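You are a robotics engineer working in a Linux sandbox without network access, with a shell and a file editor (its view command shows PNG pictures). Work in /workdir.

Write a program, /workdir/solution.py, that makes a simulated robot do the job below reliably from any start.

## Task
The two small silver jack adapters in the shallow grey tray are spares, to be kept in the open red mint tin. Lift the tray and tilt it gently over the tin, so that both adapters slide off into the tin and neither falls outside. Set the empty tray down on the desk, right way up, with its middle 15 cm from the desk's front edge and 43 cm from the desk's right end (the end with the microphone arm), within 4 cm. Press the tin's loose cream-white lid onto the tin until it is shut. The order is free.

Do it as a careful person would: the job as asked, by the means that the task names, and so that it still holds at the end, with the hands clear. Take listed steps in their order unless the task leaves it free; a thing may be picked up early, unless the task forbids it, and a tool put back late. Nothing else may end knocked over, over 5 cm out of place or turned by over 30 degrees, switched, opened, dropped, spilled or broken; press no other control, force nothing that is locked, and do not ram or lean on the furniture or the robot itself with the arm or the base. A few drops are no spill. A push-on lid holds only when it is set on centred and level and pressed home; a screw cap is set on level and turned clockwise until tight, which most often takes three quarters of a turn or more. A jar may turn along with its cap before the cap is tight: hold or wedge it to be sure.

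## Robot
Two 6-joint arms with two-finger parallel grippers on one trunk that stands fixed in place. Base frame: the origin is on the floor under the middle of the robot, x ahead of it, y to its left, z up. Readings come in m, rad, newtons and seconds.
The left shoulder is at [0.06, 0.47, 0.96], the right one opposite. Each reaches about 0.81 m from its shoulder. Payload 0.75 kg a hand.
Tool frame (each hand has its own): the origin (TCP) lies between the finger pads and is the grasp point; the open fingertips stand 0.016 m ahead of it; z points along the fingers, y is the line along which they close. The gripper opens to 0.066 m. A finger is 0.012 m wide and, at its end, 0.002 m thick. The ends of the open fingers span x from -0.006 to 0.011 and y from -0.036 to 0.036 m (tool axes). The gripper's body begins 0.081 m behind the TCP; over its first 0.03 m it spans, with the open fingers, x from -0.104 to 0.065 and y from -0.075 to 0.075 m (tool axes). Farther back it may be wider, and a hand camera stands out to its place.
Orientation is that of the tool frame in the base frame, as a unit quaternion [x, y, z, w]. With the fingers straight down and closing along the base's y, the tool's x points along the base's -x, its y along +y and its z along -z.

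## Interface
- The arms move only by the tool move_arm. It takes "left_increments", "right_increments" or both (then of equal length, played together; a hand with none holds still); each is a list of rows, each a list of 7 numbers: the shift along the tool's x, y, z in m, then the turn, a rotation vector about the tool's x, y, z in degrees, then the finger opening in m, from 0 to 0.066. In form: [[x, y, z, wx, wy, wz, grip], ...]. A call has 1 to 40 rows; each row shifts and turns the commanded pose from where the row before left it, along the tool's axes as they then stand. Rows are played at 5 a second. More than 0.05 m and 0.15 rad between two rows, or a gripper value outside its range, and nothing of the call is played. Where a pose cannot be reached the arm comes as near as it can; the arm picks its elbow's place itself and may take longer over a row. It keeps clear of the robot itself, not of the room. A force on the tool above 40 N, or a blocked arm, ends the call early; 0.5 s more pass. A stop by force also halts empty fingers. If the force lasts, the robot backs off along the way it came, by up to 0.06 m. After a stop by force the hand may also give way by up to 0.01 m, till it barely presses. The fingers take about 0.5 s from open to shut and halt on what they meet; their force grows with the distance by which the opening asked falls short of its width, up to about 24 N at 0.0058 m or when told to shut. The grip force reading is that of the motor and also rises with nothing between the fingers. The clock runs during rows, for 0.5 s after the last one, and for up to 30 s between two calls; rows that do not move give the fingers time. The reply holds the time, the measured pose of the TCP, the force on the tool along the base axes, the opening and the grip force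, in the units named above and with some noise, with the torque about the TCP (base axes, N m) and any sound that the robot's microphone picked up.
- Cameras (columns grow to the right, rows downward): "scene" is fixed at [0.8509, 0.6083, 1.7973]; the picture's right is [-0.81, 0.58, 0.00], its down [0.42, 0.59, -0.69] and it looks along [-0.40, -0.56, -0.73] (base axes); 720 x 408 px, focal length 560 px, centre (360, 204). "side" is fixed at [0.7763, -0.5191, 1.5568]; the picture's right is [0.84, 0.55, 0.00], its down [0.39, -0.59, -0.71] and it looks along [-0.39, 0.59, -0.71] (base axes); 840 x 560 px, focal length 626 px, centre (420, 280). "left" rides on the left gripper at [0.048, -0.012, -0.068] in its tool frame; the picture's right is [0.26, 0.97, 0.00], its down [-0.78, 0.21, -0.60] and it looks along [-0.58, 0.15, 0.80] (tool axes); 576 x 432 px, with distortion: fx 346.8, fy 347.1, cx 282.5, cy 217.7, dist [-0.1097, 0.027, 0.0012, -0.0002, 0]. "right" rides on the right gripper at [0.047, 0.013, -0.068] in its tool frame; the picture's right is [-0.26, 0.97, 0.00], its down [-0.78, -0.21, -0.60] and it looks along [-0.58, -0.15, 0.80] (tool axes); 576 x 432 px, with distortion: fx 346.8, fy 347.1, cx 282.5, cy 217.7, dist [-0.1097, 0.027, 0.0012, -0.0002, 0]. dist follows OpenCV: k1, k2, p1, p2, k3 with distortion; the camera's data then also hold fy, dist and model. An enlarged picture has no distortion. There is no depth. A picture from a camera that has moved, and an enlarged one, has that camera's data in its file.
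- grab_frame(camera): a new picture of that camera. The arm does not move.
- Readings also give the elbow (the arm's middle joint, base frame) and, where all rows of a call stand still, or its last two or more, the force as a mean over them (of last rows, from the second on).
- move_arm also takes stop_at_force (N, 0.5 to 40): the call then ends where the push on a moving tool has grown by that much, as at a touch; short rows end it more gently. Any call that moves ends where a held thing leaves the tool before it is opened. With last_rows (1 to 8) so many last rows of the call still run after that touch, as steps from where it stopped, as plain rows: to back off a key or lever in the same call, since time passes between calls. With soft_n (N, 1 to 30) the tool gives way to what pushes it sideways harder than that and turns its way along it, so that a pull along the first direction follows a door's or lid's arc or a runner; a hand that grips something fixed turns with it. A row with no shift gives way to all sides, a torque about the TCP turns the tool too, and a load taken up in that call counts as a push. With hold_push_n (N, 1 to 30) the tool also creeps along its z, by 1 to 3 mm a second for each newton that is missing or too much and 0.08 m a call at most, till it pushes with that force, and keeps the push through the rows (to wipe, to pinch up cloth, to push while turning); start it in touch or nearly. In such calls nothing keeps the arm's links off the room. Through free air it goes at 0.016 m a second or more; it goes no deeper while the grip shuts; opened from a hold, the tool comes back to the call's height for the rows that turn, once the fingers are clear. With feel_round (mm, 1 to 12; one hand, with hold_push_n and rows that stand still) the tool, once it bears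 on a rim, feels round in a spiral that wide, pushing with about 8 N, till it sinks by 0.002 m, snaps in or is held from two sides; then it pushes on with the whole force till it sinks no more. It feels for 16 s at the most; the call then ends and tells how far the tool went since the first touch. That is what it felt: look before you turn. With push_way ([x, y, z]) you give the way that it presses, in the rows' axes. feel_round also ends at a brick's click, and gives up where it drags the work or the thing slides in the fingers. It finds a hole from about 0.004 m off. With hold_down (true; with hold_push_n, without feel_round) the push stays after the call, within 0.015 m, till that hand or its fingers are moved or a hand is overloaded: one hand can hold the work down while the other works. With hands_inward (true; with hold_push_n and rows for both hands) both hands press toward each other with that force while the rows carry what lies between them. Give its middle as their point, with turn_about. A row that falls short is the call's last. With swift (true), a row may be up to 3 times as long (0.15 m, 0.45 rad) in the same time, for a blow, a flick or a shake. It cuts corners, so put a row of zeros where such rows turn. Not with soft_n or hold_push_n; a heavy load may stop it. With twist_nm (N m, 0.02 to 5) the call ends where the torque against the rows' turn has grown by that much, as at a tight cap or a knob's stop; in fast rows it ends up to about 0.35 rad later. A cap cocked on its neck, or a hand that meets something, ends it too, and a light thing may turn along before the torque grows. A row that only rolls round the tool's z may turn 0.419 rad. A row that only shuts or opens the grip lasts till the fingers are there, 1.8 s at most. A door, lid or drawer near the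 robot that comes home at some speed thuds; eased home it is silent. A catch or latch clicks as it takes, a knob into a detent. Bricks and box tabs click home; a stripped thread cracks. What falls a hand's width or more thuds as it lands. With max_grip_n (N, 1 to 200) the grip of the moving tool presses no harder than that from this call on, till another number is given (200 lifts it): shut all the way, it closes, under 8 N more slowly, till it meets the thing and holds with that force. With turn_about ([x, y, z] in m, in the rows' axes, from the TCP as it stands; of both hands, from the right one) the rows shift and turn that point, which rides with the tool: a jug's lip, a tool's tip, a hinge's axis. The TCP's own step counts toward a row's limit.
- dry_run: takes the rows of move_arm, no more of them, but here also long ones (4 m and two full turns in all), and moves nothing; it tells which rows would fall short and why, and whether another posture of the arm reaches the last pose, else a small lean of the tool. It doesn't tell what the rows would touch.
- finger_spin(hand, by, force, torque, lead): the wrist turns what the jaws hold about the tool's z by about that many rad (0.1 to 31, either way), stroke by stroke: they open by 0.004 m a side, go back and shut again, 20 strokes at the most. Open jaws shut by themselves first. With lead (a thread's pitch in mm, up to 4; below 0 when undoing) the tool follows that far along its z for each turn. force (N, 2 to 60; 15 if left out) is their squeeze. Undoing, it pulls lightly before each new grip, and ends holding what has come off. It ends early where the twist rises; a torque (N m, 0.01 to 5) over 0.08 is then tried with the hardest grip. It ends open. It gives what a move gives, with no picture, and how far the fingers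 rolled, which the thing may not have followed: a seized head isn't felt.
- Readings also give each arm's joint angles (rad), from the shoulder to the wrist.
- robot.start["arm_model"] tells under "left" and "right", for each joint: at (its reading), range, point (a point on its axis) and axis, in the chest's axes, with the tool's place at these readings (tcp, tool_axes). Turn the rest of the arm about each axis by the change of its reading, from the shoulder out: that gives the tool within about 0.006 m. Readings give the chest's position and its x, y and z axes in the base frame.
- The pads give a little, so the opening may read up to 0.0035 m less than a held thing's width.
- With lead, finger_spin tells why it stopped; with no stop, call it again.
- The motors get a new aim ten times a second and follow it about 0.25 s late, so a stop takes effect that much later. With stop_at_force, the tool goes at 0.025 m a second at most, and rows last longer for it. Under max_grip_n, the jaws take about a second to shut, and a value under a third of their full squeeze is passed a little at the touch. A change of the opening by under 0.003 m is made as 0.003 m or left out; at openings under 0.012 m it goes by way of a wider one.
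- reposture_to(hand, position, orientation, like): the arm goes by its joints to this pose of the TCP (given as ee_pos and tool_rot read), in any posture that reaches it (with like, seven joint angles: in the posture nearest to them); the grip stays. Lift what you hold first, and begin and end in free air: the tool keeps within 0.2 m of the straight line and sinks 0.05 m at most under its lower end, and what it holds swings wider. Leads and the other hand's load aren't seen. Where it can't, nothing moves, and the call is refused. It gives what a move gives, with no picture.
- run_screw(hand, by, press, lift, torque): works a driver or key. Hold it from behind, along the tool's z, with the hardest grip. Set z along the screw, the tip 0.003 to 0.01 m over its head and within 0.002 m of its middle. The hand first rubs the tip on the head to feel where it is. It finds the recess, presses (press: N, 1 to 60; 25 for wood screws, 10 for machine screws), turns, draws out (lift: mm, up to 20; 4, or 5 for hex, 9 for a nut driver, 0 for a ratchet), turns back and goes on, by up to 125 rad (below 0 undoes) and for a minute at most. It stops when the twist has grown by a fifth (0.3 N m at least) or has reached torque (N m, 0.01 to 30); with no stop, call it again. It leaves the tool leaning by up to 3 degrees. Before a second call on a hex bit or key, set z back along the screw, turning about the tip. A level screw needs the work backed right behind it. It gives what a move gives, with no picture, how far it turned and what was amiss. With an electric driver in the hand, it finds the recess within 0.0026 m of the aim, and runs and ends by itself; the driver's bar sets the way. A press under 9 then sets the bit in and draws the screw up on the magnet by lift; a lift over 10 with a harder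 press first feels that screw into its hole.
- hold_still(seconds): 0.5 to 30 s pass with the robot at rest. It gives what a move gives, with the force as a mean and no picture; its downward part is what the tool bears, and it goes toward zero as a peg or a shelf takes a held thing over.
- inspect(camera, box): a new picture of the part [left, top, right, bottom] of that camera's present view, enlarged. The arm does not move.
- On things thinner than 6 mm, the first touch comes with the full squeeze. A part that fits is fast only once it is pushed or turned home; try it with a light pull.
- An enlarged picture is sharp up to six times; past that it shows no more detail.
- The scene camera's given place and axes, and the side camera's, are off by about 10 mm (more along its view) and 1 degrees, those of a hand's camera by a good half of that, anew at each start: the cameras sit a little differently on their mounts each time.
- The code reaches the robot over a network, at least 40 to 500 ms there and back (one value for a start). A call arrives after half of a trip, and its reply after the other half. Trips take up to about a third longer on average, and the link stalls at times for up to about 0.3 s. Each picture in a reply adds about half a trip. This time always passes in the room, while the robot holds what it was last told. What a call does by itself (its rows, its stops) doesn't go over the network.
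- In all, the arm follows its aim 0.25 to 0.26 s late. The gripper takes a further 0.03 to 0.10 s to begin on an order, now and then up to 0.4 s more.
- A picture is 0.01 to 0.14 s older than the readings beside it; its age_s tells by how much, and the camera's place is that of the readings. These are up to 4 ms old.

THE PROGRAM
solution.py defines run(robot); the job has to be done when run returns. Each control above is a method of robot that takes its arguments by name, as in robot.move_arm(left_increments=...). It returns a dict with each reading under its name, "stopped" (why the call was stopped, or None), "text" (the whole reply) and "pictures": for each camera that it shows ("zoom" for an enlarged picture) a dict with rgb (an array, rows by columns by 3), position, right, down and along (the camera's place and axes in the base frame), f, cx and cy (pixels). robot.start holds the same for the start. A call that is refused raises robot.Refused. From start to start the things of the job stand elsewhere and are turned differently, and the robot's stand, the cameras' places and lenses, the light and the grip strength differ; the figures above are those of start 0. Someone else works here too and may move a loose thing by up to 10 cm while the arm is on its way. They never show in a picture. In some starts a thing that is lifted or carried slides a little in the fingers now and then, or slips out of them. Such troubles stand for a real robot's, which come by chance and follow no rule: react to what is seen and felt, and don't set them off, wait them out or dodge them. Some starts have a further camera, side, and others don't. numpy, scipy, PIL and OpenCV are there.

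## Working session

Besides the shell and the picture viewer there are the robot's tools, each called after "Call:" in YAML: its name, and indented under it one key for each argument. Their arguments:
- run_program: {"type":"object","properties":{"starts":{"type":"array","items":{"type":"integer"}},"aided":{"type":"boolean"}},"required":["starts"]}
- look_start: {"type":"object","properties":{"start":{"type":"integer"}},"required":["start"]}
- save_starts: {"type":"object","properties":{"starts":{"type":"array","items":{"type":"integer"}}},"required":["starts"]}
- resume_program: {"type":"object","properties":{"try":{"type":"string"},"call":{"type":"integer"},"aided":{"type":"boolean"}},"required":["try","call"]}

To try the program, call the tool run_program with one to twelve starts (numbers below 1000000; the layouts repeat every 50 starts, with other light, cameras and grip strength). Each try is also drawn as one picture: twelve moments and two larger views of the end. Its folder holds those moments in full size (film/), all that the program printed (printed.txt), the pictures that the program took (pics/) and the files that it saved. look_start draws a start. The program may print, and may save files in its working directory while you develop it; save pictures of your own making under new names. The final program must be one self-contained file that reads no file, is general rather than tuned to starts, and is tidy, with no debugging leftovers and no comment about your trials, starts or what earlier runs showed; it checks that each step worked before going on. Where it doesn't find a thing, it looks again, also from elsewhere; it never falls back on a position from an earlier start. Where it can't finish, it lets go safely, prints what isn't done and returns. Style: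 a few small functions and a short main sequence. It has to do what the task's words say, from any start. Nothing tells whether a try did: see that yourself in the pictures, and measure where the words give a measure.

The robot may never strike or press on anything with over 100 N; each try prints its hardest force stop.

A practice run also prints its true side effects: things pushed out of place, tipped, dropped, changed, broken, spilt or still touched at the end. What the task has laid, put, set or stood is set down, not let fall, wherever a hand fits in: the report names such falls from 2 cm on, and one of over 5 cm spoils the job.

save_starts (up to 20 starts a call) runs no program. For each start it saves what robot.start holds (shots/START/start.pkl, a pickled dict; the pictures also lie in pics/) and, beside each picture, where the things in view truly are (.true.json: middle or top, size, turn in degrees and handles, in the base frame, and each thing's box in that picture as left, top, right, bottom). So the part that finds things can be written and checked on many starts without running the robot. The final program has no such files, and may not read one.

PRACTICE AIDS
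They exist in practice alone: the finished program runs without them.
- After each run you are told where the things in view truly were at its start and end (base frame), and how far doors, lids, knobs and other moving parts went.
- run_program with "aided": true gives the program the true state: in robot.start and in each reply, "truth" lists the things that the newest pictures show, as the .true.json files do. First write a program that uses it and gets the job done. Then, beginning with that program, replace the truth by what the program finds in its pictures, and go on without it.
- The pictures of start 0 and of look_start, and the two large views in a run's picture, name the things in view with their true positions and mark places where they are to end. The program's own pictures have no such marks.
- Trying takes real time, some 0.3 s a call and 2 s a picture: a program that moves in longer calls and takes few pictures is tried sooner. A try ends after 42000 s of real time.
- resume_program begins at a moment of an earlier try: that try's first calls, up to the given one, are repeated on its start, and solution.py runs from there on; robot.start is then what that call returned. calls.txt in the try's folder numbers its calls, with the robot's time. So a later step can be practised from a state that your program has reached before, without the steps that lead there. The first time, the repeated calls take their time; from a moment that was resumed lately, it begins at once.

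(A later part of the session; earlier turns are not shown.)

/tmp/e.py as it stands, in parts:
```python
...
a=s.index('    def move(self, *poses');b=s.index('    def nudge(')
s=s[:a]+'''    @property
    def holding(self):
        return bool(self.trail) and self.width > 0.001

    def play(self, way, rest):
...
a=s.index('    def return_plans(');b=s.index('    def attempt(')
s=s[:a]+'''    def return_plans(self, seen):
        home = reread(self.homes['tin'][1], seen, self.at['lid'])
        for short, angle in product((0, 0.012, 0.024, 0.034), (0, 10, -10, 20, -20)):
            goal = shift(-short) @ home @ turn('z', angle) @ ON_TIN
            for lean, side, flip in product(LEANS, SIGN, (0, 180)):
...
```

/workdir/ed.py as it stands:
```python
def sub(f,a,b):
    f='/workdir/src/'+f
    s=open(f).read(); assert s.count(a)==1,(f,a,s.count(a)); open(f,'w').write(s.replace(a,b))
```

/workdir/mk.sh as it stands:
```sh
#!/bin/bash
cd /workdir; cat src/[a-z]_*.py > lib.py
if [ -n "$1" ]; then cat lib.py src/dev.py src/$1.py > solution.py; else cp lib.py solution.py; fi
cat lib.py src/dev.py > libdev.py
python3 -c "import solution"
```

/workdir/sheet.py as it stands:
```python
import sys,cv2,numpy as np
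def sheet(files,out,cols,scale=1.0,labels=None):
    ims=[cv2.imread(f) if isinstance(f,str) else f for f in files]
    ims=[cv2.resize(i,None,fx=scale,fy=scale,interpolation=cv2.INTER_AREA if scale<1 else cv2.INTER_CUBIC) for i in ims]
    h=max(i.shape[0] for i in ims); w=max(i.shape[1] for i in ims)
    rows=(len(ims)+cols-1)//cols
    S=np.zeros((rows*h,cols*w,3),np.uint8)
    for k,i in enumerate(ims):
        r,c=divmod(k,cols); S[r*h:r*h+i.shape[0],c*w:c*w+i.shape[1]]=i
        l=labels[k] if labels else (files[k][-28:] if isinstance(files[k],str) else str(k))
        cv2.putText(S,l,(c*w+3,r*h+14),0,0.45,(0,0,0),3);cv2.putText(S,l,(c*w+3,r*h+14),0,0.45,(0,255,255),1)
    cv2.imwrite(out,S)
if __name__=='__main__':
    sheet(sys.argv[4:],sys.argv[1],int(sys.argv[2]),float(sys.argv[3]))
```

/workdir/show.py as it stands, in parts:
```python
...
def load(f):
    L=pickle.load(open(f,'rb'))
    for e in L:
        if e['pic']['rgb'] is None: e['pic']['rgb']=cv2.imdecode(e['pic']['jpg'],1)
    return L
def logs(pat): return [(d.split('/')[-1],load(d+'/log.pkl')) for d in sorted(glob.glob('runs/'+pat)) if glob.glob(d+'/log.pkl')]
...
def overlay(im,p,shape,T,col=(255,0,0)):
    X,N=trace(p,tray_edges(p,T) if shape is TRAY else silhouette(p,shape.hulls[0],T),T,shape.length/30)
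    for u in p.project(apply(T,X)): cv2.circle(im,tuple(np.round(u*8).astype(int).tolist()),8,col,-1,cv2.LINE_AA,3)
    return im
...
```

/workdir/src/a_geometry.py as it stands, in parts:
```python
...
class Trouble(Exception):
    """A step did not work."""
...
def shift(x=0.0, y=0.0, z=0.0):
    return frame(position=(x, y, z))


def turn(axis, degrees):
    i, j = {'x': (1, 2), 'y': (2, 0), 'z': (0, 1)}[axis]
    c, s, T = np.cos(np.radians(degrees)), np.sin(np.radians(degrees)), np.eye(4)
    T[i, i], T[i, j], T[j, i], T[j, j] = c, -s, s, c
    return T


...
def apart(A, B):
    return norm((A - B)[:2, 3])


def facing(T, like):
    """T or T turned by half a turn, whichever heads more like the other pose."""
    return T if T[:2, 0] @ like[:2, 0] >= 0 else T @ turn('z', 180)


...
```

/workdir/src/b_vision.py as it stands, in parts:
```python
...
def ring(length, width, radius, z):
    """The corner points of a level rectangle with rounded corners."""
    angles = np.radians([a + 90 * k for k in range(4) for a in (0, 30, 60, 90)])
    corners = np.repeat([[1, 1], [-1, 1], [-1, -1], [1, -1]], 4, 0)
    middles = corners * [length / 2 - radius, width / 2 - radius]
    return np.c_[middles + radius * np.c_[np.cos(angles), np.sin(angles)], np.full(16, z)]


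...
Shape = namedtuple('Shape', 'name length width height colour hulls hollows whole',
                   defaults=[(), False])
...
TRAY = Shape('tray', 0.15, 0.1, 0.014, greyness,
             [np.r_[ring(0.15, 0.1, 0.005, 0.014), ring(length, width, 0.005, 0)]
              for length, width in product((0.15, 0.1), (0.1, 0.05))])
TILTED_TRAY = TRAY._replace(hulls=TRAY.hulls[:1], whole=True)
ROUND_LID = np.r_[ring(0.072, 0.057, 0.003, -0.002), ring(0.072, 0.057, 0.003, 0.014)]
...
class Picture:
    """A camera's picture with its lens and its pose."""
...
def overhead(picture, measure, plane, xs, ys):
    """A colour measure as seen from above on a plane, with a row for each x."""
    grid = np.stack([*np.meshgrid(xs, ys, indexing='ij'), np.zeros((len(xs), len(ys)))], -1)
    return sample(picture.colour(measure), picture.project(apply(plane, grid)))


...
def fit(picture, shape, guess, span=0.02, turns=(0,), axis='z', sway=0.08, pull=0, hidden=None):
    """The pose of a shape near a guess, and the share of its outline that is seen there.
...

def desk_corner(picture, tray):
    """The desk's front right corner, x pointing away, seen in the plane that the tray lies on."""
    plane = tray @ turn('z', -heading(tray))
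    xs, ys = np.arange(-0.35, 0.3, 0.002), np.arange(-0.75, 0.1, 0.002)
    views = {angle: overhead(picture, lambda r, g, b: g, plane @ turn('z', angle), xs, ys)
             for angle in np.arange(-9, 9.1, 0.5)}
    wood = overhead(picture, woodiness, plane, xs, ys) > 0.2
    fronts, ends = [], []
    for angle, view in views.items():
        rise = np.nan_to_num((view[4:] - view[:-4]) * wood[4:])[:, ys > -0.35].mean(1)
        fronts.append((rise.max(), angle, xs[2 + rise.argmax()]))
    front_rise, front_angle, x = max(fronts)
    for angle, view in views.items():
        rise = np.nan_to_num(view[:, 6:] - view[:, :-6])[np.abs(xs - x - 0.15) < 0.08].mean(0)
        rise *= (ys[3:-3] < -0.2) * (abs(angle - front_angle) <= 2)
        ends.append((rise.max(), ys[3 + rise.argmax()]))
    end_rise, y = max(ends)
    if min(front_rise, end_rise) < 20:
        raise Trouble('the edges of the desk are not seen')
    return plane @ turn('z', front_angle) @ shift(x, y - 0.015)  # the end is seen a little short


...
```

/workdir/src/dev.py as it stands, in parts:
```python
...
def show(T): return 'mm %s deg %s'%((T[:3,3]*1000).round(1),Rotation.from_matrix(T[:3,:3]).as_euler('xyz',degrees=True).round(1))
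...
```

View /workdir/v/a.png

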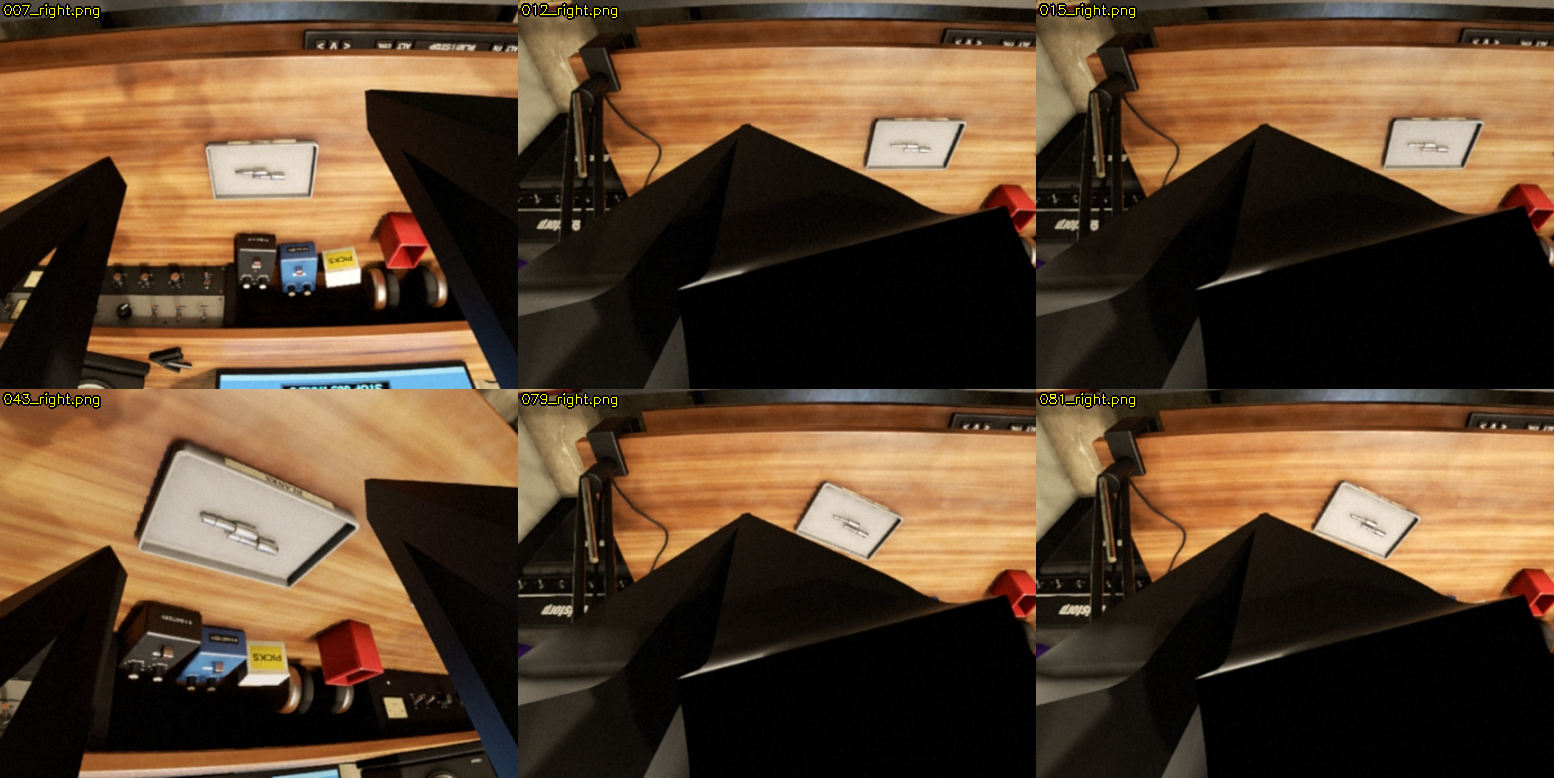

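```bash
cd /workdir; cat > t62.py <<'E'
from show import *
import json,os
def loadpic(f):
    d=json.load(open(f[:-4]+'.json'));d['rgb']=cv2.imread(f)[:,:,::-1].copy();return d
def strays(picture,near,radius,dbg=False):
    steps=np.arange(-radius,radius,0.001)
    plane=shift(*near[:3,3])@shift(z=.005)
    image=np.nan_to_num(overhead(picture,greyness,plane,steps,steps),nan=1)
    lit=np.nan_to_num(overhead(picture,woodiness,plane,steps,steps))
    top=cv2.morphologyEx(image,cv2.MORPH_TOPHAT,np.ones((21,21)))
    mask=np.uint8((top>.15)|(lit<.08))
    mask=cv2.morphologyEx(mask,cv2.MORPH_CLOSE,np.ones((5,5)))
    out=[]
    for c in cv2.findContours(mask,cv2.RETR_LIST,cv2.CHAIN_APPROX_NONE)[0]:
        (j,i),sides,angle=cv2.minAreaRect(c)
        if 30<max(sides)<60 and 4<min(sides)<20:
            m=cv2.drawContours(np.zeros_like(mask),[c],0,1,-1)>0
            out.append((round(1000*(plane[0,3]-radius)+i),round(1000*(plane[1,3]-radius)+j),round(max(sides)),round(min(sides)),round(float(np.percentile(image[m],80)),2)))
    return (out,image,mask) if dbg else out
if __name__=='__main__':
  ims=[]
  for d in sorted(glob.glob('runs/039_*')):
    fs=sorted(glob.glob(d+'/pics/*_right.png')+glob.glob(d+'/pics/*_left.png'))
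    for f in fs[:46]:
        p=Picture(loadpic(f));o,im,m=strays(p,shift(.42,-.15,.8),.3,True)
        if o: print(f[5:],o)
        if 'start8' in f and f[-13:-10] in('007','043','158','162'): ims+=[cv2.cvtColor(np.uint8(np.clip(im,0,1)*255),8),cv2.cvtColor(m*255,8)]
  sheet(ims,'v/a.png',4,.62,['']*len(ims))
E
python3 t62.py | cut -c1-200
```

```text
039_start1/pics/000_left.png [(500, 145, 57, 8, 0.87)]
039_start1/pics/000_right.png [(652, -137, 44, 15, 0.66)]
039_start1/pics/002_right.png [(703, -183, 33, 4, 0.05), (208, -418, 33, 17, 0.24)]
039_start1/pics/004_left.png [(507, 144, 50, 10, 0.88), (252, -31, 36, 11, 0.57)]
039_start1/pics/007_right.png [(314, -343, 34, 14, 0.5)]
039_start1/pics/018_right.png [(629, 19, 34, 7, 0.31)]
039_start1/pics/026_left.png [(700, 84, 40, 15, 0.66)]
039_start1/pics/035_right.png [(619, 47, 45, 17, 0.41)]
039_start1/pics/037_right.png [(617, 49, 36, 10, 0.43)]
039_start1/pics/041_right.png [(628, 18, 34, 8, 0.33)]
039_start1/pics/075_right.png [(618, 48, 46, 19, 0.4)]
039_start1/pics/081_right.png [(715, 85, 38, 8, 0.49), (577, -28, 38, 7, 0.33)]
039_start1/pics/112_left.png [(495, 139, 50, 20, 0.89), (286, -183, 38, 17, 0.62)]
039_start1/pics/117_right.png [(261, 130, 36, 18, 0.45)]
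039_start1/pics/120_right.png [(542, 123, 40, 11, 0.46)]
039_start1/pics/137_left.png [(470, -46, 49, 17, 0.36)]
039_start1/pics/149_left.png [(712, 134, 31, 13, 0.14), (472, -46, 55, 19, 0.34), (241, -60, 40, 16, 0.14)]
039_start1/pics/151_left.png [(472, -46, 55, 19, 0.34), (241, -60, 40, 16, 0.15)]
039_start1/pics/157_left.png [(471, -46, 52, 17, 0.34), (241, -60, 40, 16, 0.14)]
039_start1/pics/159_left.png [(470, -46, 51, 17, 0.34), (241, -60, 40, 16, 0.15)]
039_start1/pics/163_left.png [(703, -191, 34, 11, 0.8), (676, -427, 40, 10, 0.77), (560, -52, 32, 12, 0.79), (472, -46, 55, 17, 0.34), (241, -60, 40, 16, 0.14)]
039_start1/pics/165_left.png [(694, -183, 55, 12, 0.8), (683, -355, 44, 14, 0.79), (472, -46, 55, 17, 0.35), (241, -60, 40, 16, 0.15)]
039_start1/pics/170_left.png [(712, 132, 34, 13, 0.14), (469, -46, 52, 19, 0.35), (241, -60, 40, 16, 0.15)]
039_start1/pics/172_left.png [(712, 133, 33, 15, 0.13), (469, -46, 51, 18, 0.34), (241, -60, 40, 16, 0.14)]
039_start1/pics/178_left.png [(710, 133, 32, 17, 0.14), (504, -37, 53, 16, 0.33)]
039_start1/pics/183_left.png [(710, 134, 31, 19, 0.13)]
039_start1/pics/185_left.png [(504, -38, 54, 20, 0.34)]
039_start1/pics/195_left.png [(284, -377, 52, 17, 0.77)]
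039_start1/pics/232_left.png [(495, 139, 50, 20, 0.89), (291, -184, 38, 14, 0.63)]
039_start1/pics/246_left.png [(674, -168, 42, 14, 0.36)]
039_start1/pics/296_left.png [(330, -80, 43, 17, 0.18)]
039_start1/pics/318_left.png [(279, -133, 33, 19, 0.26)]
039_start15/pics/000_right.png [(612, -94, 41, 12, 0.62), (281, 52, 44, 11, 0.52)]
039_start15/pics/007_right.png [(700, -85, 39, 19, 0.68), (619, -86, 48, 20, 0.58)]
039_start15/pics/012_right.png [(630, -79, 48, 16, 0.57), (607, -1, 45, 7, 0.24)]
039_start15/pics/014_right.png [(632, -78, 42, 11, 0.65), (608, -1, 45, 7, 0.26)]
039_start15/pics/018_right.png [(573, -29, 32, 7, 0.12)]
039_start15/pics/024_left.png [(686, -189, 30, 14, 0.52), (685, -54, 36, 16, 0.29), (628, -101, 35, 16, 0.58), (563, -74, 44, 20, 0.68)]
039_start15/pics/028_left.png [(688, -185, 33, 19, 0.51), (669, -305, 40, 18, 0.43), (669, -246, 42, 20, 0.43), (633, -92, 34, 17, 0.64), (566, -2, 52, 7, 0.41), (563, -76, 40, 17, 0.63)]
039_start15/pics/031_left.png [(477, -175, 30, 12, 0.51)]
039_start15/pics/038_right.png [(702, 82, 31, 8, 0.34), (632, -77, 41, 10, 0.6), (609, 1, 45, 7, 0.25)]
039_start15/pics/040_right.png [(632, -79, 42, 12, 0.61), (609, 1, 46, 8, 0.25)]
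039_start15/pics/044_right.png [(574, -29, 31, 7, 0.12)]
039_start15/pics/082_right.png [(632, -79, 43, 13, 0.61), (609, 0, 44, 7, 0.23)]
039_start15/pics/084_right.png [(634, -77, 41, 10, 0.62), (609, 0, 45, 7, 0.24)]
039_start15/pics/089_left.png [(662, -128, 32, 15, 0.64)]
039_start15/pics/120_left.png [(676, -123, 35, 14, 0.66), (418, 7, 49, 9, 0.55), (359, -391, 36, 13, 0.45)]
039_start15/pics/146_left.png [(603, -98, 53, 16, 0.67), (417, -18, 54, 9, 0.55)]
039_start15/pics/158_left.png [(417, -17, 54, 8, 0.54), (250, -47, 41, 11, 0.27)]
039_start15/pics/160_left.png [(417, -17, 53, 8, 0.57), (250, -46, 42, 11, 0.29)]
039_start15/pics/165_left.png [(417, -17, 53, 8, 0.58), (250, -46, 42, 12, 0.29)]
039_start15/pics/167_left.png [(417, -17, 53, 8, 0.56), (251, -44, 36, 11, 0.25)]
039_start15/pics/172_left.png [(417, -17, 54, 8, 0.56), (251, -43, 36, 11, 0.25)]
039_start15/pics/174_left.png [(417, -17, 54, 8, 0.54), (251, -47, 42, 16, 0.32)]
039_start15/pics/178_left.png [(658, -436, 32, 14, 0.79), (417, -17, 54, 8, 0.55), (250, -46, 41, 15, 0.3)]
039_start15/pics/180_left.png [(665, -425, 42, 17, 0.8), (416, -17, 54, 8, 0.56), (251, -46, 41, 16, 0.32)]
039_start15/pics/184_left.png [(605, -147, 38, 15, 0.78), (251, -43, 36, 11, 0.24)]
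039_start15/pics/186_left.png [(620, -164, 34, 19, 0.78), (536, -166, 37, 12, 0.68), (414, -18, 57, 14, 0.53), (251, -43, 36, 11, 0.25)]
039_start15/pics/191_left.png [(714, 64, 42, 9, 0.94), (703, 145, 32, 9, 0.34), (424, -1, 52, 11, 0.57), (413, -31, 32, 10, 0.34)]
039_start15/pics/193_left.png [(715, 64, 46, 8, 0.93), (424, -1, 52, 11, 0.56), (412, -32, 34, 12, 0.34)]
039_start15/pics/197_left.png [(714, 64, 45, 9, 0.93), (704, 145, 31, 8, 0.34), (553, -112, 33, 12, 0.52), (424, -1, 51, 12, 0.57), (421, -44, 31, 8, 0.31)]
039_start15/pics/199_left.png [(714, 65, 45, 9, 0.93), (704, 145, 31, 9, 0.34), (496, -14, 57, 11, 0.4), (424, -1, 52, 11, 0.58), (420, -44, 31, 10, 0.31), (244, -90, 35, 13, 0.71)]
039_start15/pics/204_left.png [(715, 64, 44, 8, 0.93), (676, -47, 48, 13, 0.69), (424, -1, 52, 11, 0.55), (244, -91, 32, 11, 0.7)]
039_start15/pics/206_left.png [(715, 65, 44, 8, 0.93), (425, -1, 52, 12, 0.55), (287, -38, 47, 5, 0.15), (243, -94, 33, 10, 0.71)]
039_start15/pics/210_left.png [(715, 64, 46, 8, 0.94), (424, 2, 51, 11, 0.55), (243, -90, 38, 14, 0.71)]
039_start15/pics/212_left.png [(715, 66, 44, 8, 0.93), (424, 2, 51, 11, 0.54), (244, -89, 36, 13, 0.7)]
039_start15/pics/216_left.png [(715, 64, 46, 8, 0.93), (704, -71, 31, 12, 0.6), (631, -6, 48, 10, 0.59), (424, 1, 51, 11, 0.53), (244, -90, 40, 14, 0.71)]
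039_start15/pics/218_left.png [(715, 65, 43, 8, 0.93), (696, -60, 58, 15, 0.65), (633, -8, 48, 10, 0.6), (425, 1, 51, 12, 0.53), (243, -87, 35, 14, 0.7)]
039_start15/pics/242_right.png [(631, -79, 42, 13, 0.57), (447, 51, 49, 9, 0.44)]
039_start15/pics/244_right.png [(631, -80, 45, 13, 0.59), (447, 50, 49, 8, 0.43)]
039_start15/pics/247_right.png [(642, -69, 49, 19, 0.68)]
039_start15/pics/281_right.png [(634, -77, 41, 10, 0.61), (448, 52, 49, 9, 0.46)]
039_start15/pics/283_right.png [(633, -77, 41, 10, 0.61), (448, 52, 49, 9, 0.46)]
039_start28/pics/000_right.png [(658, -136, 43, 14, 0.61), (284, -394, 31, 15, 0.23), (227, -427, 43, 19, 0.28)]
039_start28/pics/002_right.png [(283, -85, 54, 16, 0.5)]
039_start28/pics/007_right.png [(674, -132, 41, 19, 0.66), (618, 112, 45, 7, 0.27), (347, -356, 40, 16, 0.5)]
039_start28/pics/012_right.png [(580, 82, 39, 10, 0.25)]
039_start28/pics/014_right.png [(605, 126, 40, 8, 0.36), (581, 83, 40, 10, 0.24)]
039_start28/pics/023_left.png [(679, 131, 36, 10, 0.45), (613, 133, 33, 7, 0.45), (474, 142, 45, 14, 0.95)]
039_start28/pics/026_left.png [(707, 128, 32, 18, 0.28), (684, -130, 32, 15, 0.67), (615, -111, 41, 18, 0.71), (474, 141, 46, 17, 0.95)]
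039_start28/pics/030_left.png [(684, 144, 43, 11, 0.44), (558, -300, 34, 19, 0.3)]
039_start28/pics/035_right.png [(574, 80, 40, 11, 0.25)]
039_start28/pics/037_right.png [(597, 125, 43, 16, 0.4), (574, 79, 40, 11, 0.26)]
039_start28/pics/078_right.png [(579, 82, 40, 10, 0.25)]
039_start28/pics/080_right.png [(579, 82, 40, 10, 0.25)]
039_start28/pics/085_left.png [(644, 146, 35, 7, 0.38)]
039_start28/pics/114_left.png [(429, -15, 53, 10, 0.59)]
039_start28/pics/119_right.png [(415, 16, 46, 7, 0.59)]
039_start28/pics/139_left.png [(428, -45, 56, 9, 0.57), (282, -215, 48, 14, 0.83), (236, -82, 31, 14, 0.15)]
039_start28/pics/152_left.png [(427, -45, 57, 10, 0.58), (300, -1, 52, 15, 0.53), (235, -80, 42, 18, 0.17)]
039_start28/pics/154_left.png [(427, -45, 57, 10, 0.57), (300, -3, 51, 19, 0.52), (235, -80, 42, 18, 0.18)]
039_start28/pics/158_left.png [(427, -45, 57, 10, 0.58), (304, 3, 33, 12, 0.52), (235, -79, 41, 18, 0.16)]
039_start28/pics/160_left.png [(427, -45, 57, 10, 0.59), (301, -3, 51, 19, 0.52), (235, -79, 41, 18, 0.17)]
039_start28/pics/165_left.png [(485, -56, 58, 19, 0.39), (427, -45, 58, 10, 0.58), (306, 3, 36, 14, 0.52), (235, -80, 42, 18, 0.17)]
039_start28/pics/167_left.png [(483, -56, 55, 19, 0.4), (427, -45, 57, 10, 0.6), (302, -2, 49, 19, 0.53), (236, -80, 42, 19, 0.19)]
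039_start28/pics/171_left.png [(485, -56, 55, 17, 0.39), (428, -44, 57, 9, 0.59), (300, -2, 50, 17, 0.53), (235, -79, 41, 18, 0.18), (205, -296, 31, 13, 0.67)]
039_start28/pics/173_left.png [(427, -45, 58, 10, 0.61), (236, -79, 41, 19, 0.2), (204, -296, 34, 17, 0.69)]
039_start28/pics/178_left.png [(428, -44, 57, 10, 0.59), (300, 0, 50, 17, 0.52), (236, -79, 41, 18, 0.17), (204, -296, 31, 15, 0.67)]
039_start28/pics/180_left.png [(428, -44, 57, 10, 0.59), (299, 0, 51, 16, 0.53), (236, -79, 42, 18, 0.17)]
039_start28/pics/184_left.png [(567, -110, 36, 14, 0.59), (498, -20, 38, 13, 0.41), (434, -17, 54, 12, 0.58)]
039_start28/pics/186_left.png [(570, -111, 35, 15, 0.61), (498, -20, 37, 12, 0.42), (435, -17, 53, 13, 0.58)]
039_start28/pics/190_left.png [(435, -17, 52, 12, 0.61)]
039_start28/pics/192_left.png [(506, -20, 52, 11, 0.41), (435, -17, 53, 12, 0.59), (297, -428, 43, 6, 0.7)]
039_start28/pics/197_left.png [(492, -24, 36, 20, 0.43), (435, -17, 53, 12, 0.58)]
039_start28/pics/199_left.png [(435, -17, 53, 12, 0.59)]
039_start28/pics/203_left.png [(434, -17, 54, 12, 0.57), (418, -228, 38, 13, 0.54)]
039_start28/pics/205_left.png [(434, -17, 54, 12, 0.57), (418, -227, 39, 13, 0.53)]
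039_start28/pics/210_left.png [(435, -18, 53, 12, 0.56), (418, -217, 50, 10, 0.57)]
039_start28/pics/212_left.png [(434, -17, 54, 12, 0.56), (417, -218, 51, 11, 0.57)]
039_start28/pics/236_right.png [(395, -12, 42, 8, 0.49)]
039_start28/pics/238_right.png [(395, -13, 42, 8, 0.49)]
039_start28/pics/242_left.png [(489, -5, 55, 16, 0.37), (426, -16, 52, 10, 0.59), (294, -161, 40, 19, 0.49)]
039_start3/pics/000_right.png [(633, -172, 43, 13, 0.65), (308, 33, 40, 7, 0.64)]
039_start3/pics/002_right.png [(703, -207, 32, 6, 0.09)]
039_start3/pics/004_left.png [(716, -1, 36, 6, 0.65)]
039_start3/pics/007_right.png [(188, -383, 57, 9, 0.44)]
039_start3/pics/012_right.png [(228, -31, 31, 16, 0.48)]
039_start3/pics/014_right.png [(226, -31, 32, 16, 0.49)]
039_start3/pics/023_left.png [(637, -156, 41, 19, 0.67), (387, 42, 54, 13, 0.45)]
039_start3/pics/026_left.png [(641, -153, 42, 16, 0.69)]
039_start3/pics/030_left.png [(371, 43, 41, 10, 0.5)]
039_start3/pics/128_left.png [(624, -168, 44, 17, 0.71)]
039_start3/pics/154_left.png [(612, -159, 46, 15, 0.67), (288, -132, 51, 16, 0.8), (260, -46, 33, 11, 0.3)]
039_start3/pics/167_left.png [(716, -19, 31, 7, 0.68), (288, -135, 47, 15, 0.8), (262, -49, 33, 16, 0.34)]
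039_start3/pics/169_left.png [(716, -19, 31, 7, 0.69), (288, -135, 49, 15, 0.8), (261, -49, 34, 11, 0.31)]
039_start3/pics/173_left.png [(716, -19, 31, 7, 0.69), (656, -165, 40, 8, 0.79), (474, -38, 59, 19, 0.41), (289, -138, 45, 15, 0.8), (260, -51, 38, 11, 0.32)]
039_start3/pics/175_left.png [(716, -19, 31, 7, 0.69), (659, -167, 32, 9, 0.78), (474, -38, 59, 19, 0.39), (290, -137, 48, 15, 0.8), (261, -48, 33, 11, 0.3)]
039_start3/pics/180_left.png [(714, -330, 34, 11, 0.79), (645, -207, 33, 18, 0.8), (289, -137, 45, 14, 0.8), (261, -48, 33, 10, 0.29)]
039_start3/pics/182_left.png [(289, -137, 45, 14, 0.8), (261, -48, 33, 11, 0.31)]
039_start3/pics/186_left.png [(716, -19, 31, 7, 0.69), (289, -137, 42, 14, 0.81), (261, -48, 33, 11, 0.31), (246, -30, 30, 13, 0.18)]
039_start3/pics/188_left.png [(716, -19, 31, 7, 0.68), (289, -136, 48, 14, 0.8), (261, -48, 33, 11, 0.3)]
039_start3/pics/193_left.png [(560, -158, 37, 17, 0.63)]
039_start3/pics/195_left.png [(559, -159, 39, 15, 0.61)]
039_start3/pics/207_left.png [(568, -170, 40, 15, 0.58)]
039_start3/pics/212_left.png [(712, -18, 34, 14, 0.36)]
039_start3/pics/224_left.png [(268, -285, 55, 18, 0.79)]
039_start3/pics/226_left.png [(267, -287, 35, 15, 0.79)]
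039_start3/pics/255_left.png [(624, -165, 46, 13, 0.72)]
039_start31/pics/000_left.png [(620, 143, 31, 13, 0.36), (581, 84, 44, 10, 0.41)]
039_start31/pics/000_right.png [(651, -160, 38, 12, 0.66)]
039_start31/pics/002_right.png [(601, -20, 35, 12, 0.35), (278, -95, 47, 15, 0.51)]
039_start31/pics/004_left.png [(598, 71, 46, 7, 0.41)]
039_start31/pics/007_right.png [(649, -153, 45, 19, 0.66), (329, -358, 32, 12, 0.54), (318, -148, 43, 5, 0.18), (220, 141, 31, 11, 0.54), (201, -303, 47, 14, 0.5)]
039_start31/pics/012_right.png [(646, -155, 39, 11, 0.64), (566, 134, 42, 19, 0.4), (274, -288, 36, 7, 0.46)]
039_start31/pics/014_right.png [(645, -156, 40, 12, 0.67), (566, 134, 42, 18, 0.41)]
039_start31/pics/024_left.png [(583, 88, 45, 11, 0.35), (206, -111, 41, 14, 0.5)]
039_start31/pics/027_left.png [(660, -179, 46, 19, 0.65), (570, 87, 45, 13, 0.38)]
039_start31/pics/031_left.png [(711, -26, 57, 13, 0.65), (683, 68, 42, 15, 0.38), (616, 55, 59, 9, 0.4)]
039_start31/pics/036_right.png [(700, -201, 37, 13, 0.1), (646, -159, 39, 13, 0.61)]
039_start31/pics/038_right.png [(702, -202, 34, 13, 0.12), (647, -159, 40, 12, 0.65)]
039_start31/pics/079_right.png [(701, -203, 39, 11, 0.14), (646, -159, 39, 11, 0.63)]
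039_start31/pics/081_right.png [(700, -201, 39, 14, 0.12), (646, -160, 42, 14, 0.65)]
039_start31/pics/086_left.png [(710, -28, 52, 17, 0.68), (614, -321, 32, 18, 0.25), (598, 50, 48, 4, 0.4)]
039_start31/pics/116_left.png [(428, -22, 52, 10, 0.54), (292, -133, 33, 17, 0.33)]
039_start31/pics/121_right.png [(701, -115, 36, 19, 0.57), (494, 140, 59, 18, 0.95)]
039_start31/pics/141_left.png [(248, -113, 35, 19, 0.2), (203, -154, 40, 20, 0.44)]
039_start31/pics/154_left.png [(622, -359, 42, 17, 0.81), (488, -69, 54, 16, 0.39), (430, -57, 60, 9, 0.56)]
039_start31/pics/156_left.png [(487, -68, 54, 18, 0.38), (430, -56, 59, 10, 0.56)]
039_start31/pics/160_left.png [(486, -69, 51, 17, 0.38), (430, -56, 59, 9, 0.55)]
039_start31/pics/162_left.png [(488, -68, 53, 14, 0.39), (430, -56, 59, 9, 0.56)]
039_start31/pics/167_left.png [(430, -56, 59, 9, 0.55)]
039_start31/pics/169_left.png [(430, -57, 59, 10, 0.55)]
039_start31/pics/173_left.png [(687, -417, 40, 14, 0.79), (667, -253, 43, 19, 0.81), (652, -204, 36, 18, 0.81), (595, -312, 36, 18, 0.81), (558, -135, 33, 10, 0.76), (430, -56, 59, 10, 0.55)]
039_start31/pics/175_left.png [(430, -56, 59, 10, 0.55), (208, -86, 42, 16, 0.24)]
039_start31/pics/179_left.png [(699, -425, 37, 20, 0.78), (656, -202, 36, 12, 0.77), (666, -375, 39, 19, 0.77), (566, -181, 31, 12, 0.79), (555, -136, 49, 15, 0.8), (488, -68, 53, 17, 0.39), (430, -56
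039_start31/pics/181_left.png [(430, -56, 59, 10, 0.54), (249, -112, 44, 20, 0.18)]
039_start31/pics/186_left.png [(491, -109, 57, 4, 0.33), (512, -68, 54, 14, 0.39)]
039_start31/pics/188_left.png [(704, 143, 31, 13, 0.17), (294, -343, 35, 5, 0.63), (260, -167, 31, 19, 0.47)]
039_start31/pics/201_left.png [(704, 143, 31, 12, 0.18)]
039_start31/pics/212_left.png [(426, -343, 34, 11, 0.57)]
039_start31/pics/214_left.png [(666, -97, 34, 12, 0.56)]
039_start31/pics/237_right.png [(700, -202, 39, 12, 0.13), (646, -159, 39, 12, 0.61)]
039_start31/pics/239_right.png [(702, -202, 34, 11, 0.1), (646, -159, 40, 14, 0.64)]
039_start31/pics/244_left.png [(428, -30, 53, 9, 0.54), (305, -242, 42, 15, 0.73), (287, -140, 34, 18, 0.32)]
039_start31/pics/256_left.png [(715, -229, 54, 10, 0.53)]
039_start31/pics/305_left.png [(448, -2, 42, 19, 0.37), (311, -230, 31, 12, 0.63), (310, -140, 58, 17, 0.25)]
039_start8/pics/000_left.png [(679, 109, 40, 19, 0.5), (632, 96, 42, 7, 0.43), (622, -28, 33, 5, 0.46), (619, -167, 55, 6, 0.46), (555, 96, 58, 13, 0.46)]
039_start8/pics/000_right.png [(624, -2, 41, 10, 0.52), (554, -137, 39, 9, 0.54), (404, -117, 45, 14, 0.9), (390, 141, 47, 16, 0.95)]
039_start8/pics/002_right.png [(699, -230, 41, 16, 0.75), (352, -115, 35, 14, 0.83)]
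039_start8/pics/007_right.png [(698, 122, 50, 7, 0.46), (686, -241, 30, 14, 0.68), (592, -55, 33, 9, 0.66), (561, -132, 41, 14, 0.58), (408, -120, 57, 15, 0.9)]
039_start8/pics/012_right.png [(649, -144, 53, 14, 0.36), (400, -107, 44, 12, 0.88)]
039_start8/pics/019_right.png [(669, 138, 34, 10, 0.06), (574, -129, 44, 15, 0.64)]
039_start8/pics/024_left.png [(694, -282, 40, 18, 0.59), (664, 85, 50, 7, 0.4), (586, 89, 54, 6, 0.41), (569, -161, 40, 10, 0.6), (380, -71, 34, 15, 0.78)]
039_start8/pics/028_left.png [(696, -276, 50, 20, 0.63), (580, 107, 59, 19, 0.4), (563, -154, 39, 11, 0.61)]
039_start8/pics/032_left.png [(590, -201, 54, 17, 0.58)]
039_start8/pics/037_right.png [(683, -189, 47, 14, 0.39), (400, -111, 36, 12, 0.88), (163, -43, 38, 8, 0.71)]
039_start8/pics/039_right.png [(584, 42, 41, 10, 0.6), (401, -107, 45, 13, 0.87)]
039_start8/pics/043_right.png [(668, 137, 36, 12, 0.07), (573, -129, 43, 16, 0.63)]
039_start8/pics/079_right.png [(386, -167, 49, 16, 0.7)]
039_start8/pics/081_right.png [(388, -166, 51, 15, 0.72)]
039_start8/pics/114_left.png [(694, -19, 50, 14, 0.83), (570, -171, 46, 11, 0.59)]
039_start8/pics/119_right.png [(566, -148, 42, 15, 0.56), (567, -187, 31, 6, 0.19)]
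039_start8/pics/122_right.png [(702, -348, 35, 19, 0.48), (602, -35, 44, 19, 0.61), (571, -115, 47, 18, 0.64)]
039_start8/pics/140_left.png [(568, -174, 46, 9, 0.56)]
039_start8/pics/153_right.png [(585, 37, 44, 13, 0.59), (319, -284, 50, 9, 0.81)]
039_start8/pics/158_right.png [(391, 145, 54, 8, 0.94), (319, -283, 49, 10, 0.8)]
039_start8/pics/162_right.png [(568, -40, 55, 16, 0.72), (396, -294, 34, 13, 0.71), (319, -283, 49, 8, 0.81)]
039_start8/pics/168_right.png [(586, 35, 59, 16, 0.55), (320, -283, 49, 9, 0.81)]
039_start8/pics/172_right.png [(320, -283, 49, 9, 0.8), (165, -3, 49, 7, 0.71)]
039_start8/pics/177_right.png [(569, -39, 57, 16, 0.76), (396, -292, 33, 12, 0.72), (319, -283, 48, 8, 0.83)]
039_start8/pics/183_right.png [(319, -283, 49, 9, 0.79), (163, -62, 58, 8, 0.7)]
039_start8/pics/187_right.png [(320, -284, 48, 10, 0.8)]
039_start8/pics/192_right.png [(569, -38, 53, 16, 0.75), (397, -292, 35, 12, 0.72), (319, -283, 48, 8, 0.82)]
039_start8/pics/197_right.png [(585, 35, 48, 13, 0.59), (319, -284, 49, 9, 0.82)]
039_start8/pics/202_right.png [(319, -284, 49, 10, 0.79)]
039_start8/pics/206_right.png [(568, -37, 47, 15, 0.75), (394, -292, 31, 12, 0.74), (318, -283, 49, 8, 0.82)]
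039_start8/pics/212_right.png [(586, 35, 49, 13, 0.59), (320, -283, 49, 9, 0.81)]
039_start8/pics/216_right.png [(319, -283, 49, 10, 0.79)]
039_start8/pics/221_right.png [(566, -38, 41, 12, 0.75), (399, -295, 41, 15, 0.69), (318, -283, 48, 8, 0.82)]
039_start8/pics/226_right.png [(320, -284, 49, 9, 0.81)]
039_start8/pics/231_right.png [(320, -284, 49, 10, 0.83)]
039_start8/pics/235_right.png [(569, -41, 56, 17, 0.74), (394, -292, 32, 12, 0.73), (318, -283, 48, 8, 0.82)]
039_start8/pics/241_right.png [(582, 40, 35, 10, 0.55), (319, -284, 49, 9, 0.81)]
039_start8/pics/245_right.png [(320, -284, 50, 9, 0.79), (164, -2, 40, 7, 0.7)]
039_start8/pics/249_right.png [(318, -283, 48, 8, 0.81)]
039_start8/pics/255_right.png [(582, 41, 31, 9, 0.55), (319, -283, 49, 9, 0.81)]
039_start8/pics/259_right.png [(391, 145, 54, 8, 0.94), (320, -284, 48, 10, 0.8)]
039_start8/pics/263_right.png [(568, -39, 51, 15, 0.75), (460, 61, 49, 17, 0.36), (397, -292, 35, 12, 0.72), (319, -283, 48, 8, 0.82)]
039_start8/pics/269_right.png [(689, -195, 53, 17, 0.38), (584, 35, 46, 12, 0.59), (319, -284, 50, 9, 0.81)]
```

View /workdir/v/a.png

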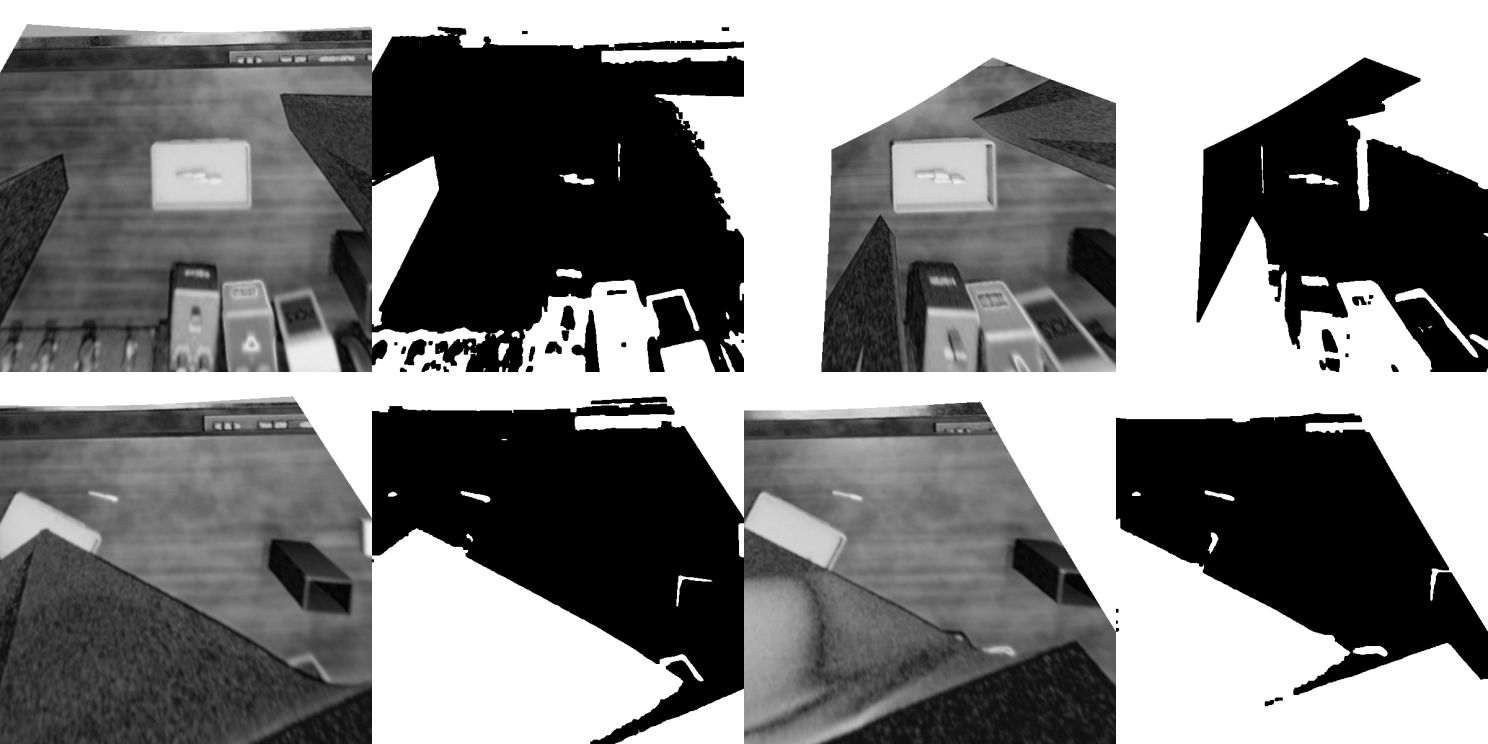

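```bash
cd /workdir; cat > t63.py <<'E'
from t62 import *
def stray_adapter(picture, near, radius):
    steps, plane = np.arange(-radius, radius, 0.001), shift(*near[:3, 3]) @ shift(z=0.005)
    grey, wood = (np.nan_to_num(overhead(picture, m, plane, steps, steps)) for m in (greyness, woodiness))
    bars = np.uint8(cv2.morphologyEx(grey, cv2.MORPH_TOPHAT, np.ones((21, 21))) > 0.15)
    bars = cv2.morphologyEx(bars, cv2.MORPH_CLOSE, np.ones((5, 5)))
    out=[]
    for contour in cv2.findContours(bars, cv2.RETR_EXTERNAL, cv2.CHAIN_APPROX_NONE)[0]:
        (j, i), sides, angle = cv2.minAreaRect(contour)
        if 38 < max(sides) < 56 and 5 < min(sides) < 14:
            around = np.int32(cv2.boxPoints(((j, i), np.add(sides, 16), angle)))
            around = cv2.polylines(np.zeros_like(bars), [around], True, 1) > 0
            inside = cv2.drawContours(np.zeros_like(bars),[contour],0,1,-1)>0
            out.append((round(1000*(plane[0,3]-radius)+i),round(1000*(plane[1,3]-radius)+j),round(max(sides)),round(min(sides)),
              round(float(np.percentile(grey[inside],80)),2), round(float(np.mean((wood[around]>.2)&(grey[around]<.62))),2), round((90-angle if sides[0]>sides[1] else -angle)%180)))
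    return out
if __name__=='__main__':
  pos=[];neg=[];n=0
  for d in sorted(glob.glob('runs/039_*')):
    for f in sorted(glob.glob(d+'/pics/*_right.png')+glob.glob(d+'/pics/*_left.png')):
        n+=1
        for o in stray_adapter(Picture(loadpic(f)),shift(.42,-.15,.8),.3):
            (pos if 'start8' in f and abs(o[0]-322)<15 and abs(o[1]+285)<15 else neg).append((f[9:],o))
  print(n,len(pos),[p[1] for p in pos[:4]],min(p[1][4] for p in pos),min(p[1][5] for p in pos))
  for x in sorted([x for x in neg if x[1][4]>.6],key=lambda x:-x[1][5])[:6]: print(x)
  for x in sorted(neg,key=lambda x:-x[1][5])[:4]: print(x)
E
python3 t63.py | cut -c1-250; grep -h "jack adapter" runs/039_start8/*.txt | head -3
```

```text
311 27 [(319, -284, 50, 9, 0.81, 1.0, 75), (319, -283, 49, 10, 0.8, 1.0, 72), (319, -283, 49, 8, 0.81, 1.0, 76), (320, -283, 49, 9, 0.81, 1.0, 76)] 0.79 1.0
('start28/pics/190_left.png', (435, -17, 52, 12, 0.61, 1.0, 90))
('start8/pics/158_right.png', (392, 146, 52, 7, 0.95, 1.0, 0))
('start8/pics/172_right.png', (392, 146, 52, 7, 0.93, 0.95, 0))
('start8/pics/216_right.png', (394, 146, 49, 7, 0.9, 0.86, 0))
('start8/pics/259_right.png', (393, 146, 50, 7, 0.95, 0.86, 0))
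('start1/pics/026_left.png', (697, -2, 50, 13, 0.72, 0.66, 30))
('start15/pics/014_right.png', (608, -1, 45, 7, 0.26, 1.0, 177))
('start15/pics/028_left.png', (566, -2, 52, 7, 0.41, 1.0, 85))
('start15/pics/038_right.png', (609, 1, 45, 7, 0.25, 1.0, 178))
('start15/pics/040_right.png', (609, 1, 46, 8, 0.25, 1.0, 177))
```

```bash
cd /workdir; rm -rf src_v4; cp -r src src_v4; cat > /tmp/e1.py <<'E'
from ed import sub
sub('b_vision.py',"""TILTED_TRAY = TRAY""","""ADAPTER = Shape('adapter', 0.046, 0.007, 0.009, greyness, [ring(0.046, 0.008, 0.002, 0.005)])
TILTED_TRAY = TRAY""")
sub('b_vision.py','''def desk_corner(picture, tray):''','''def spot_bar(picture, shape, near, radius):
    """Like spot, for a small bright bar that has bare wood all round it."""
    steps, origin = np.arange(-radius - 0.04, radius + 0.04, 0.001), shift(*near[:3, 3])
    image, wood = (np.nan_to_num(overhead(picture, measure, origin @ shift(z=0.005), steps, steps))
                   for measure in (shape.colour, woodiness))
    bars = np.uint8(cv2.morphologyEx(image, cv2.MORPH_TOPHAT, np.ones((21, 21))) > 0.15)
    bars = cv2.morphologyEx(bars, cv2.MORPH_CLOSE, np.ones((5, 5)))
    for contour in cv2.findContours(bars, cv2.RETR_EXTERNAL, cv2.CHAIN_APPROX_NONE)[0]:
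        middle, sides, angle = cv2.minAreaRect(contour)
        y, x = steps[0] + 0.001 * np.array(middle)
        if 38 < max(sides) < 56 and 5 < min(sides) < 14 and np.hypot(x, y) < radius:
            box = np.int32(cv2.boxPoints((middle, np.add(sides, 16), angle)))
            rim = cv2.polylines(np.zeros_like(bars), [box], True, 1) > 0
            inside = cv2.fillPoly(np.zeros_like(bars), [contour], 1) > 0
            if np.percentile(image[inside], 80) > 0.68 and np.mean(wood[rim] > 0.2) > 0.8 > 1.25 * np.median(image[rim]):
                return facing(origin @ shift(x, y) @ turn('z', 90 * (sides[0] > sides[1]) - angle), near)
    raise Trouble(f'no {shape.name} is seen on the desk')


def desk_corner(picture, tray):''')
E
PYTHONPATH=. python3 /tmp/e1.py; ./mk.sh log; cat > t64.py <<'E'
from t62 import *
L=logs('039_start8')[0][1];ims=[];lab=[]
for i in (25,27,29,37):
    e=L[i];p=pic(e);im=bgr(e)
    try: g=spot_bar(p,ADAPTER,shift(.33,-.28,.8),.1)
    except Trouble: print('none');continue
    T,q=fit(p,ADAPTER,shift(.006,-.005,.008)@g,.025,turns=(-5,0,5));print(show(g),show(T),q)
    overlay(im,p,ADAPTER,T);ims.append(im);lab.append(str(i))
sheet(ims,'v/a.png',4,.7,lab)
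pos=0;neg=[]
for d in sorted(glob.glob('runs/039_*')):
    for f in sorted(glob.glob(d+'/pics/*_right.png')+glob.glob(d+'/pics/*_left.png')):
        try: T=spot_bar(Picture(loadpic(f)),ADAPTER,shift(.42,-.15,.8),.3)
        except Trouble: continue
        if 'start8' in f and apart(T,shift(.32,-.285))<.02: pos+=1
        else: neg.append((f[9:],show(T)))
print(pos,neg[:8])
E
python3 t64.py
```

```text
mm [ 326.9 -281.6  800. ] deg [ 0.   0.  76.8] mm [ 345.3 -272.9  766.8] deg [ 1.3 -1.5 80.4] 0.6125047658471183
mm [ 327.1 -280.4  800. ] deg [ 0.  0. 76.] mm [ 333.3 -279.9  790.7] deg [ 3.8 -1.4 80.5] 0.6542898182096921
mm [ 325.6 -283.4  800. ] deg [ 0.  0. 76.] mm [ 342.3 -273.4  761.7] deg [ 1.6  0.5 73.3] 0.5476969598399857
mm [ 326.6 -281.5  800. ] deg [ 0.  0. 76.] mm [ 341.1 -273.7  771.4] deg [ 2.  -1.7 73.6] 0.6132823992246849
27 []
```

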